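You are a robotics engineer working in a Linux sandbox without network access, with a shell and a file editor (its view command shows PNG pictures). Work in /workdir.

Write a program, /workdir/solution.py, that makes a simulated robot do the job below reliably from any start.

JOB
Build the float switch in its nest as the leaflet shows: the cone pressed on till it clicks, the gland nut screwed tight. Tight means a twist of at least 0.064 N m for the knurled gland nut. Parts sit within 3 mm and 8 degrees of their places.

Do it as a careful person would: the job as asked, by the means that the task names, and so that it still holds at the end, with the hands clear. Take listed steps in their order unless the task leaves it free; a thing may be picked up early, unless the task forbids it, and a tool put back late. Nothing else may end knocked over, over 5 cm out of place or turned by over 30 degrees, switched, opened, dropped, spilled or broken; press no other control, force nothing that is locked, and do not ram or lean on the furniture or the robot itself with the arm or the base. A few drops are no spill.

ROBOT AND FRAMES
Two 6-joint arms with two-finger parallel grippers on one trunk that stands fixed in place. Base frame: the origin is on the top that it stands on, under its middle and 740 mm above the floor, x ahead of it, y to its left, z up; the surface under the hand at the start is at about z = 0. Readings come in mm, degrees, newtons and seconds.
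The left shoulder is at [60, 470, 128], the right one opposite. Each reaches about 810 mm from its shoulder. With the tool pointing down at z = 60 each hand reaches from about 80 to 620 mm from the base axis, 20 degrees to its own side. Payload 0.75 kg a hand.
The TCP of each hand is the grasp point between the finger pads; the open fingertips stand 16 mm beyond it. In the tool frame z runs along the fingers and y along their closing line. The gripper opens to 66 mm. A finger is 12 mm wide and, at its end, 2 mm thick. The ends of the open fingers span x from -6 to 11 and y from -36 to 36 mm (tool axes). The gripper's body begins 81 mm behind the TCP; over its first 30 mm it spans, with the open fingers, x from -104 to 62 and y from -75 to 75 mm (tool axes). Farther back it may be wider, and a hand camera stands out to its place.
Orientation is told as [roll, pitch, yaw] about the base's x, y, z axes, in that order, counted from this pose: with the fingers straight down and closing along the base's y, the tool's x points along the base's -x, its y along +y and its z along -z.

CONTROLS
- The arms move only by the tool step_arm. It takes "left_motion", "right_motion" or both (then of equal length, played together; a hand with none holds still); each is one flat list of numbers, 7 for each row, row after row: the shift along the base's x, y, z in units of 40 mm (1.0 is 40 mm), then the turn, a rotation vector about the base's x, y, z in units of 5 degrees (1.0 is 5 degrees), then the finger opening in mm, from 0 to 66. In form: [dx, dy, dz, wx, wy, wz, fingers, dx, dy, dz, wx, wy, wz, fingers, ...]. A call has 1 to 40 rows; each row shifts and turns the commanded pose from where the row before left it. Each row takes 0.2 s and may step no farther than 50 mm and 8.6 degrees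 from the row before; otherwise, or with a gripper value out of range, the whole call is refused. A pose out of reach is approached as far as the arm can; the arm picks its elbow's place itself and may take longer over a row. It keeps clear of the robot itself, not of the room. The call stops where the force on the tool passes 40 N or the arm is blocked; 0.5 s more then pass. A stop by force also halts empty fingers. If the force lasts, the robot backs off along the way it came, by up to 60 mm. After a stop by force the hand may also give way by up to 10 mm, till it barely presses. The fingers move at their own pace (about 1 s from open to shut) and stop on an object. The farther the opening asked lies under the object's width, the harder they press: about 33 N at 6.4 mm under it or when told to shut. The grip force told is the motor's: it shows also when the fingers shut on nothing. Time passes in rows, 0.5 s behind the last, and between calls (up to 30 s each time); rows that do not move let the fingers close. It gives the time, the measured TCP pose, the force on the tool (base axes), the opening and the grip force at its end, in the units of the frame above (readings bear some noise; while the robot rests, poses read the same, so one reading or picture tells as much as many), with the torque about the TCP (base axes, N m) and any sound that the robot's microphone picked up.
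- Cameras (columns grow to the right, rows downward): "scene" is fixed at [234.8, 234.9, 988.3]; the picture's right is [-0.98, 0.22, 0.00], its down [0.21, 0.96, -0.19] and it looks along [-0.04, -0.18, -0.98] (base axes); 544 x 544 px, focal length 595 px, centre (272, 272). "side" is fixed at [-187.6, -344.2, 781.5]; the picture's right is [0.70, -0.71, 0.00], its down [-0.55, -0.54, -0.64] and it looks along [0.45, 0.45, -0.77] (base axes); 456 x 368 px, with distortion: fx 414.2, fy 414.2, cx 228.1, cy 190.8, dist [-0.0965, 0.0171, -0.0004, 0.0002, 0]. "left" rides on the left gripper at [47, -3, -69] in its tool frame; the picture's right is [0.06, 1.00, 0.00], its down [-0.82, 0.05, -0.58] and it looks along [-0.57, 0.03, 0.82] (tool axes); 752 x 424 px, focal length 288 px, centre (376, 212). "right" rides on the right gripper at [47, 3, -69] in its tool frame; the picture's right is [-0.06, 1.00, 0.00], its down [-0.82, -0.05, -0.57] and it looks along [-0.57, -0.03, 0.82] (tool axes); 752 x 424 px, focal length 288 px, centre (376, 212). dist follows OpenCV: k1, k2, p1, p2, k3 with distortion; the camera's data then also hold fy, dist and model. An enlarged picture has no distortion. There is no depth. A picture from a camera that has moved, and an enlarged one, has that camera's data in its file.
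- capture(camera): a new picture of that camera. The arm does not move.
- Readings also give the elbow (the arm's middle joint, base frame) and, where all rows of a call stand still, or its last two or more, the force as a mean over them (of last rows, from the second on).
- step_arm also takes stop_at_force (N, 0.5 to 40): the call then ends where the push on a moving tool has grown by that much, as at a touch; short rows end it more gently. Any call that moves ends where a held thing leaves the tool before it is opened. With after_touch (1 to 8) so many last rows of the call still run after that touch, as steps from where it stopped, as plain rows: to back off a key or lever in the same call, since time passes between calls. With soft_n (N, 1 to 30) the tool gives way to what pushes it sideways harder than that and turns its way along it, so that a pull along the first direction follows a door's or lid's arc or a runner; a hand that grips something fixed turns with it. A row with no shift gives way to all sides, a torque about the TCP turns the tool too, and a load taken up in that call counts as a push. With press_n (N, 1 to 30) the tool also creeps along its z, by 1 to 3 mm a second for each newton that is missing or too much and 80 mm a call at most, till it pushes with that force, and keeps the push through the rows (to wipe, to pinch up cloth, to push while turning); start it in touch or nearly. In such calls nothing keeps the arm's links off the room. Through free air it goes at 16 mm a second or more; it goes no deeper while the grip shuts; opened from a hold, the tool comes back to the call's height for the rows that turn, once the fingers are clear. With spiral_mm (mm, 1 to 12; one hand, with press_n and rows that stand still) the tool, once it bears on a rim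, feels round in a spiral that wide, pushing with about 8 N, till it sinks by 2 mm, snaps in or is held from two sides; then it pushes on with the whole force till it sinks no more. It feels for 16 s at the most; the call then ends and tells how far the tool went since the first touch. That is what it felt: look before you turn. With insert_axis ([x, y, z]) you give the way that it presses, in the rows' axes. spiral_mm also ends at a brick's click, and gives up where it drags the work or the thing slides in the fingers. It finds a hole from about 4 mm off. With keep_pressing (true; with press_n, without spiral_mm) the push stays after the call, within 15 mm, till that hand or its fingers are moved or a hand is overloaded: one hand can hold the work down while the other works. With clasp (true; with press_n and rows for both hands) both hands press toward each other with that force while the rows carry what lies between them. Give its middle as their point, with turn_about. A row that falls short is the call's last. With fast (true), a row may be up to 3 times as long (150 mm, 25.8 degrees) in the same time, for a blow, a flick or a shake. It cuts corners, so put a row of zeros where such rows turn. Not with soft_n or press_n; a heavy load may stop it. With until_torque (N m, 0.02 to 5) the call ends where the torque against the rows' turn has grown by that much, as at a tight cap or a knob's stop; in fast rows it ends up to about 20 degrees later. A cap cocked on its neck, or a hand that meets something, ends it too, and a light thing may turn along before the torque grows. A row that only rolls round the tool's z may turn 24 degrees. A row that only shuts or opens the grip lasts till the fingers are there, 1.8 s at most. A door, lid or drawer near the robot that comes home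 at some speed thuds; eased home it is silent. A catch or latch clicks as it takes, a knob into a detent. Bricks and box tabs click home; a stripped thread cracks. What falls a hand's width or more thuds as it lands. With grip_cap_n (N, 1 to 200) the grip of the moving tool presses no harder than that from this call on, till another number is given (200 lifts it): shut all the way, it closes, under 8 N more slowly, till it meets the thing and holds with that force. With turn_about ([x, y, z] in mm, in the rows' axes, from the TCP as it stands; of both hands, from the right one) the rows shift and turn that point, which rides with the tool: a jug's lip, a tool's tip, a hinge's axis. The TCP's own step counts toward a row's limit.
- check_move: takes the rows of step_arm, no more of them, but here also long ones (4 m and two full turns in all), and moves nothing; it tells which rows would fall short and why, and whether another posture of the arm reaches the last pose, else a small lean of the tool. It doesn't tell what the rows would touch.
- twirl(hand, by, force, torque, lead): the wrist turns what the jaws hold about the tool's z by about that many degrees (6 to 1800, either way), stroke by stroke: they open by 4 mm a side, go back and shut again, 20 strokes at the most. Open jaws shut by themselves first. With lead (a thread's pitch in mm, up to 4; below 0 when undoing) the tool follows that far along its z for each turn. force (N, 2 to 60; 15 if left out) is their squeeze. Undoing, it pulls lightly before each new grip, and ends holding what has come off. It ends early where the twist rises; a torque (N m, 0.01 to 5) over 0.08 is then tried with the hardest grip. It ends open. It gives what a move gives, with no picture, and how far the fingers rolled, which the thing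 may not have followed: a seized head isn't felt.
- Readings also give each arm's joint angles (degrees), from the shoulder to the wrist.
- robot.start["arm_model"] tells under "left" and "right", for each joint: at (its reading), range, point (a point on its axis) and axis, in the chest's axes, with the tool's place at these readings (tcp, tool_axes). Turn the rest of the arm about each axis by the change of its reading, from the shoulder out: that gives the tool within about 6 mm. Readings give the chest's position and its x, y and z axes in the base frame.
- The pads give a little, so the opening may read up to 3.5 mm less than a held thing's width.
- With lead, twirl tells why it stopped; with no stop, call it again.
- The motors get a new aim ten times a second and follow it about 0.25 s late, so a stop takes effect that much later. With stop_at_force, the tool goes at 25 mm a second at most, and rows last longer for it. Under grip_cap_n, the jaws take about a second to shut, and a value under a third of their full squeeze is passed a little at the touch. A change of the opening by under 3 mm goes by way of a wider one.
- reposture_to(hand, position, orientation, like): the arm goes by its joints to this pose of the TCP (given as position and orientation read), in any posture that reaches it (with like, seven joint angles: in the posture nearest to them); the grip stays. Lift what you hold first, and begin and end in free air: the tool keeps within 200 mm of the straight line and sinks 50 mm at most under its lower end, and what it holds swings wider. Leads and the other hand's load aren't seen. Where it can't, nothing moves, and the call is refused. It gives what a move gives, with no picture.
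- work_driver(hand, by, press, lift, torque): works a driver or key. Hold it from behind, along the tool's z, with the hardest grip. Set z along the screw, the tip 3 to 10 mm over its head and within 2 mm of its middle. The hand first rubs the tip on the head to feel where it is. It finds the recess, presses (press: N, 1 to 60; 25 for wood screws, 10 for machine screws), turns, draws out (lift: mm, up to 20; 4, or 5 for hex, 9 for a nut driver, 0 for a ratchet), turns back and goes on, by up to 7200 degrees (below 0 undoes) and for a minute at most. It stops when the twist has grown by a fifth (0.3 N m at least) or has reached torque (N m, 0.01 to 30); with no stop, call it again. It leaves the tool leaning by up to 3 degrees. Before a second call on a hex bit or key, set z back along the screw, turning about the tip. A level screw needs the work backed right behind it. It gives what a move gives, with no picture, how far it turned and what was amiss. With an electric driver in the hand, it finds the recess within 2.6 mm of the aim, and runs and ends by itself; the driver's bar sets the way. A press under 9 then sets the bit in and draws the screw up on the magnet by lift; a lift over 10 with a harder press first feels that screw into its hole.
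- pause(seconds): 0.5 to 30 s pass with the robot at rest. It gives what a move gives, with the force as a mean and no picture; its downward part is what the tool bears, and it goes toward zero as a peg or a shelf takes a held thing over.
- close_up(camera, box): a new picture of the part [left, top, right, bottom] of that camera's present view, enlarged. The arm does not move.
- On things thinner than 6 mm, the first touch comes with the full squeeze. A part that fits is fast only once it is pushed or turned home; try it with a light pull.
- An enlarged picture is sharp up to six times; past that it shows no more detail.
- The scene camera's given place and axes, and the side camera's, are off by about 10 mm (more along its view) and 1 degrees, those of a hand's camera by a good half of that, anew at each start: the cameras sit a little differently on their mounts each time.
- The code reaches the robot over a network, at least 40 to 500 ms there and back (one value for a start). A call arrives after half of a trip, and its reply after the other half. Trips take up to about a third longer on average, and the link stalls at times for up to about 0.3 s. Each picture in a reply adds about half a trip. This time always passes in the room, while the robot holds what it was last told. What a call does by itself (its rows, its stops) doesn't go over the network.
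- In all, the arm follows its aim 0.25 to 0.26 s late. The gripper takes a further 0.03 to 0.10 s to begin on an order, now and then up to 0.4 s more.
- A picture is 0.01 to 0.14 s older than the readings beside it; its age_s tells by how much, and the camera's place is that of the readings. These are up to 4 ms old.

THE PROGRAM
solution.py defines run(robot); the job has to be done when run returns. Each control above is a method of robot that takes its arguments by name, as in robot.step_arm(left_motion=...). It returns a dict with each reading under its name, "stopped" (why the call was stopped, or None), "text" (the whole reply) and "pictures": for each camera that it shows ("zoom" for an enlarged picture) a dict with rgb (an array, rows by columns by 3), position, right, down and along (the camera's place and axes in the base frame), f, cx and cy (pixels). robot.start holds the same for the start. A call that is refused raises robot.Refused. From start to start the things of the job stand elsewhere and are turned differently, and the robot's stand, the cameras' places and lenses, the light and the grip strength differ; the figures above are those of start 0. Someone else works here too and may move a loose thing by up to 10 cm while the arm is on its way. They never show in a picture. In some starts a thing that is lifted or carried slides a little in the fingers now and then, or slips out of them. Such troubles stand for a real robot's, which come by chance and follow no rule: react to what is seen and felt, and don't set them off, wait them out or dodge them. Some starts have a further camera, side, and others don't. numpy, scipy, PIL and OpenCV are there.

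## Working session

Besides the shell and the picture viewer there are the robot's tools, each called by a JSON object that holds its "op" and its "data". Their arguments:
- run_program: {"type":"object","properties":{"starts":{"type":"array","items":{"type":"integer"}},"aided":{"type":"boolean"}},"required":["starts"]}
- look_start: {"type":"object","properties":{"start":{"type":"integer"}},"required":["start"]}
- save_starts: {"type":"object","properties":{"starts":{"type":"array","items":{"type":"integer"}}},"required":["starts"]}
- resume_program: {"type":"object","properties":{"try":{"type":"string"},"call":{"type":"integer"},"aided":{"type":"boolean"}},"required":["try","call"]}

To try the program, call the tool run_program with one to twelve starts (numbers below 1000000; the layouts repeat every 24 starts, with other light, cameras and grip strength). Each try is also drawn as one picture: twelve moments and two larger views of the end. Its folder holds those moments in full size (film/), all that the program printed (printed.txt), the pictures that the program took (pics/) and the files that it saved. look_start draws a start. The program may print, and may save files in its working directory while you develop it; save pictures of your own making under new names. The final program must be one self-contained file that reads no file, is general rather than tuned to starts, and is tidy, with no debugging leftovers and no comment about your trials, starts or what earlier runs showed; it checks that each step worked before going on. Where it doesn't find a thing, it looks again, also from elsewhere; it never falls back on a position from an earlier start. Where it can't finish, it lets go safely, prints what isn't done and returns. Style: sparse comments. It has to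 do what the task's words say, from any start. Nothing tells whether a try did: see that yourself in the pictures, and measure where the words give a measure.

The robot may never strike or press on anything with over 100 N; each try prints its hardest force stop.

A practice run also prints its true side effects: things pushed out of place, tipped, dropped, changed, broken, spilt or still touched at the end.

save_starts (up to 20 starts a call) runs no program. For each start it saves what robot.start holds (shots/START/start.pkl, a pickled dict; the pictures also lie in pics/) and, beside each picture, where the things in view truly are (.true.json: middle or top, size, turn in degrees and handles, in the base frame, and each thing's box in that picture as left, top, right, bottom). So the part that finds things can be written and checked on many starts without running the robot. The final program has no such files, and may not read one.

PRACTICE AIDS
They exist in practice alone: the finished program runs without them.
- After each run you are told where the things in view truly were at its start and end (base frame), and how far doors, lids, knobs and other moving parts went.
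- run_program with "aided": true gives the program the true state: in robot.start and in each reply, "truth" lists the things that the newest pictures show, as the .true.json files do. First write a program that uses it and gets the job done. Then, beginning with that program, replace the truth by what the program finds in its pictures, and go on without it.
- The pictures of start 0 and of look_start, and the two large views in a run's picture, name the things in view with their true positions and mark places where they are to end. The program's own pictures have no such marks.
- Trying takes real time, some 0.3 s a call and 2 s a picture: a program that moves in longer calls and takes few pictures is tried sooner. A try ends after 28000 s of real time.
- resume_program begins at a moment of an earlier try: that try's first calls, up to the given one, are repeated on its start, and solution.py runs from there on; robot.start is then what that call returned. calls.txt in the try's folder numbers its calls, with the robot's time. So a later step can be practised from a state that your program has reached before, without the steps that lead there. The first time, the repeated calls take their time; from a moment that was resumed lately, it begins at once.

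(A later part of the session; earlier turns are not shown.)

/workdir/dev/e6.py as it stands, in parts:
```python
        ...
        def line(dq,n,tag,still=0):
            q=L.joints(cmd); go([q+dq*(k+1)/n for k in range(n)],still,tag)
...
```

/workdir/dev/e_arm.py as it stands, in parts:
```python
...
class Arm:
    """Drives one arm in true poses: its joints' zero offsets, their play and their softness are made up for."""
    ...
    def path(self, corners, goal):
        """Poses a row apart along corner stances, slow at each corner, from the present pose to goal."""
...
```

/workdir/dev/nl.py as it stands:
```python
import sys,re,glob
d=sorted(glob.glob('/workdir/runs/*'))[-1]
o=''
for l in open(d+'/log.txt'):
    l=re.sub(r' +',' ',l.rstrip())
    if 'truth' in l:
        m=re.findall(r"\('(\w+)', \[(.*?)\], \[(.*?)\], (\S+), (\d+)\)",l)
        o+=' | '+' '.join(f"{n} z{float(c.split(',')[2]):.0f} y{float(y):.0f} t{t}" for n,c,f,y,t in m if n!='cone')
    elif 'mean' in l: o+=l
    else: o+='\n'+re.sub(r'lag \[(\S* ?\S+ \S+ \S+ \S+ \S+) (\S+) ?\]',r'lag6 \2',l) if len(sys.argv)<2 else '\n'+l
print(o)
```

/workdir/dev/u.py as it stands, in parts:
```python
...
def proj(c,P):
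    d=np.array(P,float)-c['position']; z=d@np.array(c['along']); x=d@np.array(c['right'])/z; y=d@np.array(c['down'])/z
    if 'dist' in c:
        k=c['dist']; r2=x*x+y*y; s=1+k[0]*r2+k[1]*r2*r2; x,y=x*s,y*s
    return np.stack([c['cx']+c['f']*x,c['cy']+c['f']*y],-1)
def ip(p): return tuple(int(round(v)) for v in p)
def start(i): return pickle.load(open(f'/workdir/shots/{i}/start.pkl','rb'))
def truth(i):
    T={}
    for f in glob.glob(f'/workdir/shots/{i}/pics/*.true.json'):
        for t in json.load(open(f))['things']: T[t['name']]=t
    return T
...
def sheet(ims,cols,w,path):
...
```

```bash
cd /workdir; python3 dev/nl.py | sed -E 's/p \[[^]]*\] tilt \[[^]]*\]//' | head -52; python3 dev/nl.py 1 | tail -14
```

```text
turn t475  q6 145.6 lag6 0.22 F [ 0.7 -5.8 18.4] Mz 0.11 gap 23.3 | cup z33 y126 t0 nut z118 y112 t0
back t484  q6 -154.6 lag6 -0.24 F [ 0. 2.4 -3.1] Mz -0.07 gap 34.3
turn t494  q6 145.0 lag6 0.15 F [ 0.5 -2.9 17.8] Mz 0.04 gap 23.4 | cup z33 y125 t0 nut z117 y172 t0
back t503  q6 -154.7 lag6 -0.45 F [-1.3 5. -1. ] Mz -0.02 gap 34.4
turn t516  q6 145.7 lag6 0.07 F [ 0.4 -0.4 15.7] Mz 0.01 gap 23.8 | cup z33 y124 t0 nut z116 y-127 t0
back t524  q6 -154.8 lag6 -0.15 F [-1. 2.8 -2.6] Mz -0.01 gap 33.8
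turn t535  q6 145.8 lag6 0.24 F [ 0.8 -3.3 16.1] Mz 0.06 gap 23.2 | cup z33 y124 t0 nut z115 y-68 t0
back t544  q6 -154.9 lag6 -0.23 F [-1.1 1.5 -0.9] Mz -0.03 gap 34.1
turn t556  q6 146.1 lag6 -0.09 F [ 0.8 -4.8 16.9] Mz 0.01 gap 23.4 | cup z33 y123 t0 nut z113 y-8 t0
back t564  q6 -154.8 lag6 -0.4 F [-0.8 1.7 -1.9] Mz -0.02 gap 34.4
turn t575  q6 145.3 lag6 0.4 F [ 0.9 -4.9 18.1] Mz 0.06 gap 23.8 | cup z33 y123 t0 nut z112 y52 t0
back t584  q6 -155.0 lag6 -0.25 F [-0.7 3.2 -1. ] Mz 0.01 gap 33.8
turn t596  q6 135.6 lag6 0.36 F [ 1.3 -6.9 20.5] Mz 0.07 gap 23.5 | cup z33 y122 t0 nut z111 y121 t0
back t605  q6 -154.6 lag6 -0.27 F [-1.9 8.4 -3.4] Mz -0.06 gap 34.6
step t612  q6 -152.1 lag6 0.24 F [ 2.9 -10.9 25.6] Mz 0.09 gap 23.6 mean rel -6.0 cone 121.0 cup 121.0
step t614  q6 -149.1 lag6 0.22 F [ 0.3 -7.3 24.5] Mz 0.1 gap 23.5 mean rel -9.0 cone 121.0 cup 121.0
step t615  q6 -146.4 lag6 0.51 F [ 1.3 -4.9 24.1] Mz 0.1 gap 23.5 mean rel -12.0 cone 121.0 cup 121.0
step t617  q6 -143.3 lag6 0.43 F [ 1.2 -2.5 22.4] Mz 0.09 gap 23.5 mean rel -15.0 cone 121.0 cup 121.0
step t619  q6 -140.3 lag6 0.42 F [ 0.5 -3.6 22.9] Mz 0.09 gap 23.5 mean rel -18.0 cone 121.0 cup 121.0
step t620  q6 -137.6 lag6 0.71 F [ 0.5 -3.7 22.8] Mz 0.1 gap 23.5 mean rel -21.0 cone 121.0 cup 121.0
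step t622  q6 -134.5 lag6 0.6 F [ 0.7 -3.3 22.8] Mz 0.11 gap 23.5 mean rel -25.0 cone 121.0 cup 121.0
step t624  q6 -131.5 lag6 0.64 F [ 0.4 -2.7 22.6] Mz 0.1 gap 23.5 mean rel -28.0 cone 121.0 cup 121.0
step t626  q6 -128.2 lag6 0.33 F [ 1.1 -7.7 23.6] Mz 0.09 gap 23.5 mean rel -31.0 cone 121.0 cup 121.0
step t627  q6 -125.4 lag6 0.49 F [ 0.7 -1.6 20.8] Mz 0.11 gap 23.5 mean rel -34.0 cone 121.0 cup 121.0
step t629  q6 -122.6 lag6 0.7 F [ 1.1 -1.8 21.4] Mz 0.07 gap 23.5 mean rel -37.0 cone 121.0 cup 122.0
step t631  q6 -119.3 lag6 0.4 F [-0.4 -0.8 21.1] Mz 0.02 gap 23.5 mean rel -41.0 cone 121.0 cup 122.0
step t633  q6 -116.4 lag6 0.52 F [-0.7 2. 18.1] Mz 0.02 gap 23.5 mean rel -43.0 cone 121.0 cup 122.0
step t634  q6 -113.4 lag6 0.5 F [ 0.4 1. 18.7] Mz 0.09 gap 23.5 mean rel -46.0 cone 121.0 cup 122.0
step t636  q6 -110.2 lag6 0.31 F [-0.7 -1.8 20.9] Mz 0.12 gap 23.5 mean rel -50.0 cone 121.0 cup 121.0
step t638  q6 -107.6 lag6 0.74 F [ 1. -6. 23.9] Mz 0.13 gap 23.5 mean rel -52.0 cone 121.0 cup 121.0
step t640  q6 -104.2 lag6 0.3 F [ 0.2 -1.2 20.8] Mz 0.12 gap 23.5 mean rel -55.0 cone 120.0 cup 121.0
step t641  q6 -101.7 lag6 0.86 F [ 0.8 -5.7 24.2] Mz 0.13 gap 23.5 mean rel -57.0 cone 120.0 cup 121.0
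step t643  q6 -98.5 lag6 0.6 F [-0.5 2.4 18.9] Mz 0.12 gap 23.5 mean rel -60.0 cone 120.0 cup 120.0
step t645  q6 -95.9 lag6 1.05 F [ 1.5 -5.5 24.8] Mz 0.16 gap 23.5 mean rel -62.0 cone 119.0 cup 120.0
step t647  q6 -92.4 lag6 0.52 F [ 0.3 -2.2 20.6] Mz 0.15 gap 23.5 mean rel -65.0 cone 119.0 cup 119.0
step t649  q6 -90.0 lag6 1.09 F [ 1. -3.5 22.1] Mz 0.2 gap 23.5 mean rel -67.0 cone 118.0 cup 119.0
step t650  q6 -87.0 lag6 1.16 F [-0.3 -2. 19.5] Mz 0.2 gap 23.5 mean rel -69.0 cone 117.0 cup 118.0
step t652  q6 -83.6 lag6 0.69 F [-0.2 -1. 19.9] Mz 0.11 gap 23.5 mean rel -72.0 cone 117.0 cup 117.0
step t654  q6 -81.1 lag6 1.27 F [ 0.5 -6.9 22.4] Mz 0.27 gap 23.5 mean rel -73.0 cone 115.0 cup 117.0
step t656  q6 -78.2 lag6 1.31 F [-1.3 -0.1 17.7] Mz 0.19 gap 23.5 mean rel -72.0 cone 112.0 cup 115.0
step t657  q6 -75.3 lag6 1.42 F [ 0.9 -5.7 23.1] Mz 0.29 gap 23.5 mean rel -72.0 cone 109.0 cup 114.0
step t659  q6 -71.9 lag6 1.05 F [-0.5 -2.4 21.2] Mz 0.2 gap 23.5 mean rel -73.0 cone 107.0 cup 112.0
step t661  q6 -69.3 lag6 1.46 F [ 1.7 -4.7 23.2] Mz 0.27 gap 23.5 mean rel -73.0 cone 104.0 cup 110.0
step t663  q6 -65.8 lag6 0.92 F [-0.4 -1.1 20. ] Mz 0.21 gap 23.5 mean rel -73.0 cone 100.0 cup 108.0
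step t664  q6 -63.2 lag6 1.3 F [ 1. -5.6 25. ] Mz 0.28 gap 23.5 mean rel -72.0 cone 97.0 cup 107.0
step t666  q6 -60.0 lag6 1.12 F [ 0.5 -6. 24.2] Mz 0.27 gap 23.5 mean rel -72.0 cone 94.0 cup 105.0
step t668  q6 -57.3 lag6 1.45 F [ 0.4 -4.1 23.3] Mz 0.25 gap 23.5 mean rel -73.0 cone 92.0 cup 104.0
step t670  q6 -53.8 lag6 0.92 F [-0.4 -0.2 20. ] Mz 0.19 gap 23.5 mean rel -72.0 cone 88.0 cup 101.0
until t674  q6 6.1 lag6 1. F [ 0.6 -2.9 22.4] Mz 0.23 gap 23.5 | cup z33 y48 t0 nut z110 y-44 t0 | cup z33 y47 t0 nut z111 y-45 t0
back t682  q6 -154.8 lag6 -0.02 F [ 0.8 -0.2 -1.9] Mz 0.0 gap 33.5
roll t687  q6 24.6 lag6 0.57 F [-0.3 3.7 -1.7] Mz 0.03 gap 33.5
step t668 p [144.54 70.1 116.41] tilt [-0.18 0.28] q6 -57.3 lag [ 0.19 -1.93 0.7 0.01 -0.17 1.45] F [ 0.4 -4.1 23.3] Mz 0.25 gap 23.5 mean rel -73.0 cone 92.0 cup 104.0
step t670 p [144.63 70.28 116.44] tilt [-0.32 0.27] q6 -53.8 lag [ 0.11 -1.95 0.68 0.15 -0.18 0.92] F [-0.4 -0.2 20. ] Mz 0.19 gap 23.5 mean rel -72.0 cone 88.0 cup 101.0
until t674 p [145.71 71. 116.31] tilt [-0.14 0.46] q6 6.1 lag [ 0.05 -1.92 0.66 -0.02 -0.35 1. ] F [ 0.6 -2.9 22.4] Mz 0.23 gap 23.5 | cup z33 y48 t0 nut z110 y-44 t0 | cup z33 y47 t0 nut z111 y-45 t0
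back t682 p [145.86 67.22 119.81] tilt [-0.11 -0.08] q6 -154.8 lag [ 0.1 0.85 -0.18 -0.04 -0.54 -0.02] F [ 0.8 -0.2 -1.9] Mz 0.0 gap 33.5
roll t687 p [145.71 68.37 150.32] tilt [-0.14 0.14] q6 24.6 lag [ 0.09 0.76 -0.21 -0.06 -0.67 0.57] F [-0.3 3.7 -1.7] Mz 0.03 gap 33.5
roll t690 p [145.44 67.06 150.63] tilt [-0.21 -0.2 ] q6 -154.5 lag [ 0.1 0.77 -0.13 0.09 -0.42 -0.24] F [-0.8 1.7 -2.1] Mz -0.02 gap 33.5
shut t692 p [145.15 66.87 150.84] tilt [-0.21 -0.17] q6 -155.1 lag [ 0.15 0.8 -0.04 0.08 -0.5 0.31] F [-0.9 0.5 -2.2] Mz -0.01 gap 0.0
touch t695 p [144.95 67.4 138.48] tilt [-0.26 -0.05] q6 -155.0 lag [0. 0. 0. 0. 0. 0.] F [-2.1 5.2 -1.6] Mz 0.01 gap 0.0 ["stopped in row 9 (left hand): the force on the tool changed by as much as was asked; the commanded pose now lies on the row's line, as far along as the tool got"]
rest t696 p [145.07 69.7 138.7 ] tilt [-0.3 0.68] q6 -155.0 lag [-0.03 0.04 0.1 -0.12 -0.77 -0.04] F [-1.4 3.7 -1.5] Mz -0.02 gap 0.0
up t698 p [145.38 67.93 164.38] tilt [-0.28 0.96] q6 -154.9 lag [ 0.02 1.56 -0.13 -0.19 -0.39 -0.07] F [-0.6 1.6 -6.4] Mz -0.01 gap 0.0
roll t701 p [143.82 68.38 168.22] tilt [-0.95 1.21] q6 -64.8 lag [-0.08 0.69 0.9 0.41 -1.51 -0.23] F [-2.6 10.1 -5.1] Mz 0.02 gap 0.0
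roll t703 p [145.38 69.3 169.67] tilt [-0.68 1.57] q6 24.8 lag [-0.15 0.74 1.25 0.07 -2.1 0.15] F [-1.7 11.7 -4.5] Mz 0.04 gap 0.0
roll t705 p [145.84 67.99 169.94] tilt [-0.01 1.33] q6 114.6 lag [ 0.12 0.75 1.31 -0.53 -1.78 0.4 ] F [0.8 0.8 1.6] Mz 0.04 gap 0.0
roll t709 p [146.47 66.13 168.3 ] tilt [-0.36 0.66] q6 -154.7 lag [-0.15 0.77 1.04 -0.05 -0.9 -0.28] F [ 0.9 -3.1 0.8] Mz -0.05 gap 0.0
```

```bash
cd /workdir
grep -n "placed ball" -B2 runs/014_start23/log.txt | cut -c1-150; ls runs/012_start4 runs/012_start4/pics | head -60; python3 - <<'EOF'
import sys; sys.path.insert(0,'/workdir/dev')
from u import *
for i in range(24):
    T=truth(i); b=T.get('steel ball'); r=T.get('ball rest')
    print(i,b and b['centre'],r and r['centre'], end=' | ')
EOF
```

```text
93-in ball [-0.38  0.05 -1.52 -0.17  0.09  0.02] [-0.4 -0.7  1.6] 18.2
94-   [50] ball sup 0.23 n 22 loc 0.00 at [147.95  67.83  12.87] tilt [-0.07 -0.2 ] yaw 10
95:placed ball [-0.43 -1.16  0.74  0.2  -0.07  0.  ] 0.23410117831053198
runs/012_start4:
calls.txt
film
film.png
pics
printed.txt
solution.py

runs/012_start4/pics:
000_left.json
000_left.png
000_right.json
000_right.png
000_scene.json
000_scene.png
000_side.json
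000_side.png
001_zoom.json
001_zoom.png
0 [304.0, -17.0, 10.0] [332.0, -191.0, 6.0] | 1 [87.0, -127.0, 10.0] [150.0, -270.0, 6.0] | 2 [212.0, 292.0, 10.0] [332.0, 332.0, 6.0] | 3 [192.0, -138.0, 10.0] [21.0, -191.0, 6.0] | 4 [89.0, 22.0, 18.0] [150.0, -220.0, 6.0] | 5 [47.0, -72.0, 10.0] [21.0, -191.0, 6.0] | 6 [195.0, -28.0, 10.0] None | 7 [215.0, -286.0, 10.0] [150.0, -320.0, 6.0] | 8 [281.0, -134.0, 10.0] [332.0, -191.0, 6.0] | 9 [327.0, 255.0, 10.0] [332.0, 403.0, 6.0] | 10 [84.0, -207.0, 10.0] [150.0, -320.0, 6.0] | 11 [88.0, -29.0, 10.0] [92.0, -120.0, 6.0] | 12 [160.0, -239.0, 10.0] [150.0, -320.0, 6.0] | 13 [70.0, -183.0, 10.0] [150.0, -220.0, 6.0] | 14 [232.0, 315.0, 10.0] [332.0, 403.0, 6.0] | 15 [133.0, -219.0, 10.0] [21.0, -191.0, 6.0] | 16 [40.0, -91.0, 10.0] [150.0, -220.0, 6.0] | 17 [170.0, -220.0, 10.0] [150.0, -320.0, 6.0] | 18 [334.0, -233.0, 10.0] None | 19 [259.0, 285.0, 10.0] [332.0, 403.0, 6.0] | 20 [384.0, 135.0, 10.0] [332.0, 332.0, 6.0] | 21 [22.0, -219.0, 10.0] [150.0, -270.0, 6.0] | 22 [14.0, -201.0, 10.0] None | 23 [192.0, -115.0, 10.0] [200.0, -170.0, 6.0] | 
```

```bash
cd /workdir; python3 - <<'EOF'
import sys; sys.path.insert(0,'/workdir/dev')
from u import *
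ims=[cv2.imread('runs/014_start23/v050.jpg'),cv2.imread('runs/014_start23/v048.jpg')]
s=start(4)
for k in ('scene','side','left','right'):
    if k in s['pictures']:
        c=s['pictures'][k]
        for kk in ('position',): c[kk]=np.array(c[kk])
        u=ip(proj(c,[89,22,18])); im=c['rgb'][:,:,::-1]
        if 0<u[0]<im.shape[1] and 0<u[1]<im.shape[0]:
            ims.append(cv2.resize(im[max(u[1]-45,0):u[1]+45,max(u[0]-80,0):u[0]+80],None,fx=4,fy=4,interpolation=cv2.INTER_CUBIC))
ims.append(cv2.imread('runs/012_start4/pics/001_zoom.png'))
sheet(ims,3,500,'pics/a.png')
EOF
```

```text
(no output)
```

View /workdir/pics/a.png

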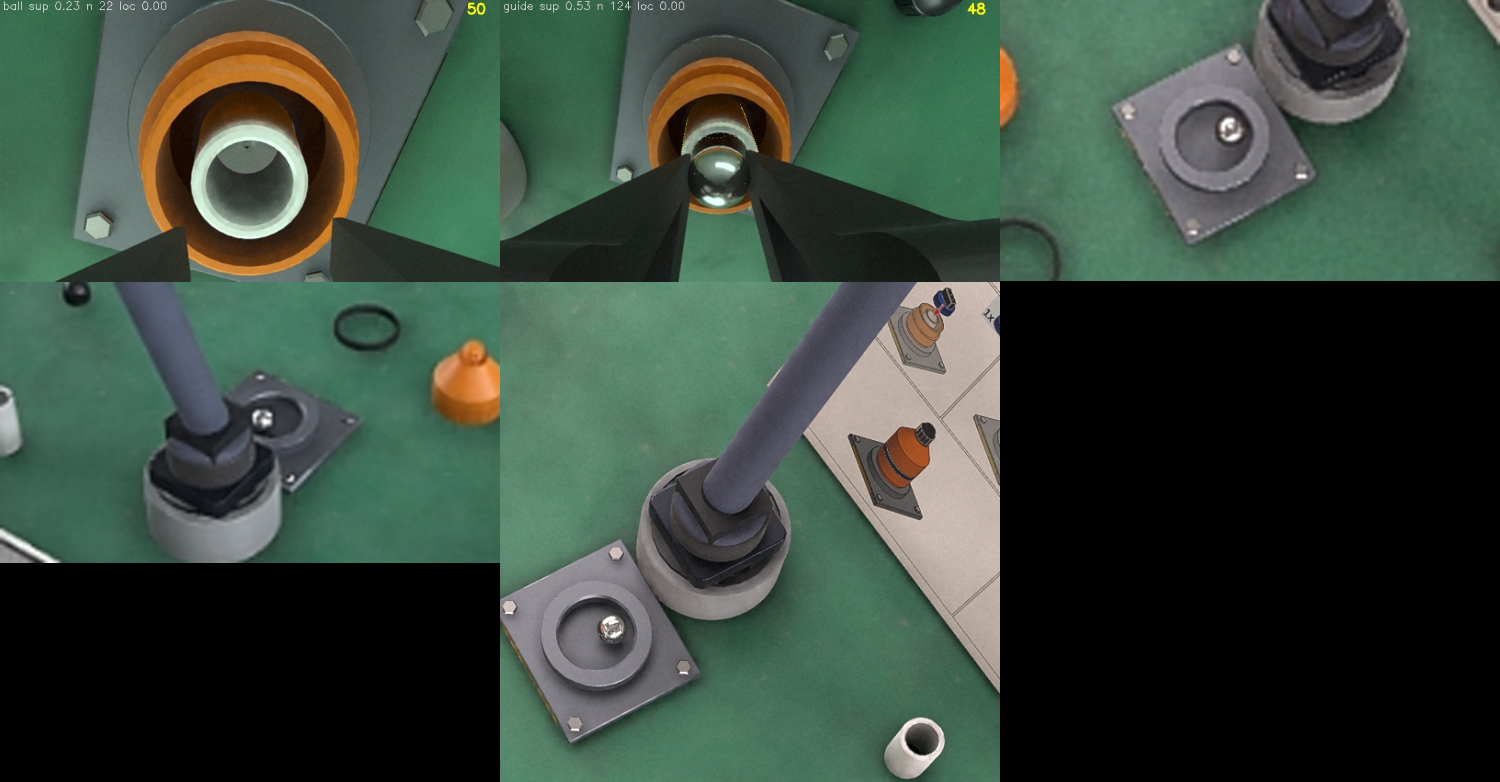

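{"op": "save_starts", "data": {"starts": [28,52,76,100,124]}}

```text
shots/28: start.pkl, pics/000_scene.true.json, pics/000_right.true.json, pics/000_left.true.json, pics/000_side.true.json
shots/52: start.pkl, pics/000_scene.true.json, pics/000_right.true.json, pics/000_left.true.json, pics/000_side.true.json
shots/76: start.pkl, pics/000_scene.true.json, pics/000_right.true.json, pics/000_left.true.json, pics/000_side.true.json
shots/100: start.pkl, pics/000_scene.true.json, pics/000_right.true.json, pics/000_left.true.json, pics/000_side.true.json
shots/124: start.pkl, pics/000_scene.true.json, pics/000_right.true.json, pics/000_left.true.json, pics/000_side.true.json
```

```bash
cd /workdir; python3 - <<'EOF'
import sys; sys.path.insert(0,'/workdir/dev')
from u import *
ims=[]
for i in (4,28,52,76,100,124):
    s=start(i); T=truth(i); print(i,[(k.split()[-1],v['centre']) for k,v in T.items()], list(s['pictures']))
    c=s['pictures']['scene']; c['position']=np.array(c['position'])
    u=ip(proj(c,[89,22,18])); im=c['rgb'][:,:,::-1]
    ims.append(cv2.resize(im[max(u[1]-45,0):u[1]+45,max(u[0]-60,0):u[0]+60],None,fx=4,fy=4,interpolation=cv2.INTER_CUBIC))
sheet(ims,3,400,'pics/a.png')
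EOF
```

```text
4 [('cup', [147.0, -329.0, 25.0]), ('guide', [-40.0, 188.0, 25.0]), ('ball', [89.0, 22.0, 18.0]), ('carrier', [60.0, -242.0, 13.0]), ('gasket', [256.0, 31.0, 4.0]), ('cone', [226.0, -90.0, 30.0]), ('nut', [137.0, 278.0, 11.0]), ('rest', [150.0, -220.0, 6.0])] ['scene', 'right', 'left', 'side']
28 [('cup', [147.0, -329.0, 25.0]), ('guide', [-40.0, 188.0, 25.0]), ('ball', [89.0, 22.0, 18.0]), ('carrier', [60.0, -242.0, 13.0]), ('gasket', [256.0, 31.0, 4.0]), ('cone', [226.0, -90.0, 30.0]), ('nut', [137.0, 278.0, 11.0]), ('rest', [150.0, -220.0, 6.0])] ['scene', 'right', 'left', 'side']
52 [('cup', [147.0, -329.0, 25.0]), ('guide', [-40.0, 188.0, 25.0]), ('ball', [89.0, 22.0, 18.0]), ('carrier', [60.0, -242.0, 13.0]), ('gasket', [256.0, 31.0, 4.0]), ('cone', [226.0, -90.0, 30.0]), ('nut', [137.0, 278.0, 11.0]), ('rest', [150.0, -220.0, 6.0])] ['scene', 'right', 'left', 'side']
76 [('cup', [147.0, -329.0, 25.0]), ('guide', [-40.0, 188.0, 25.0]), ('ball', [89.0, 22.0, 18.0]), ('carrier', [60.0, -242.0, 13.0]), ('gasket', [256.0, 31.0, 4.0]), ('cone', [226.0, -90.0, 30.0]), ('nut', [137.0, 278.0, 11.0]), ('rest', [150.0, -220.0, 6.0])] ['scene', 'right', 'left', 'side']
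100 [('cup', [147.0, -329.0, 25.0]), ('guide', [-40.0, 188.0, 25.0]), ('ball', [89.0, 22.0, 18.0]), ('carrier', [60.0, -242.0, 13.0]), ('gasket', [256.0, 31.0, 4.0]), ('cone', [226.0, -90.0, 30.0]), ('nut', [137.0, 278.0, 11.0]), ('rest', [150.0, -220.0, 6.0])] ['scene', 'right', 'left', 'side']
124 [('cup', [147.0, -329.0, 25.0]), ('guide', [-40.0, 188.0, 25.0]), ('ball', [89.0, 22.0, 18.0]), ('carrier', [60.0, -242.0, 13.0]), ('gasket', [256.0, 31.0, 4.0]), ('cone', [226.0, -90.0, 30.0]), ('nut', [137.0, 278.0, 11.0]), ('rest', [150.0, -220.0, 6.0])] ['scene', 'right', 'left', 'side']
```

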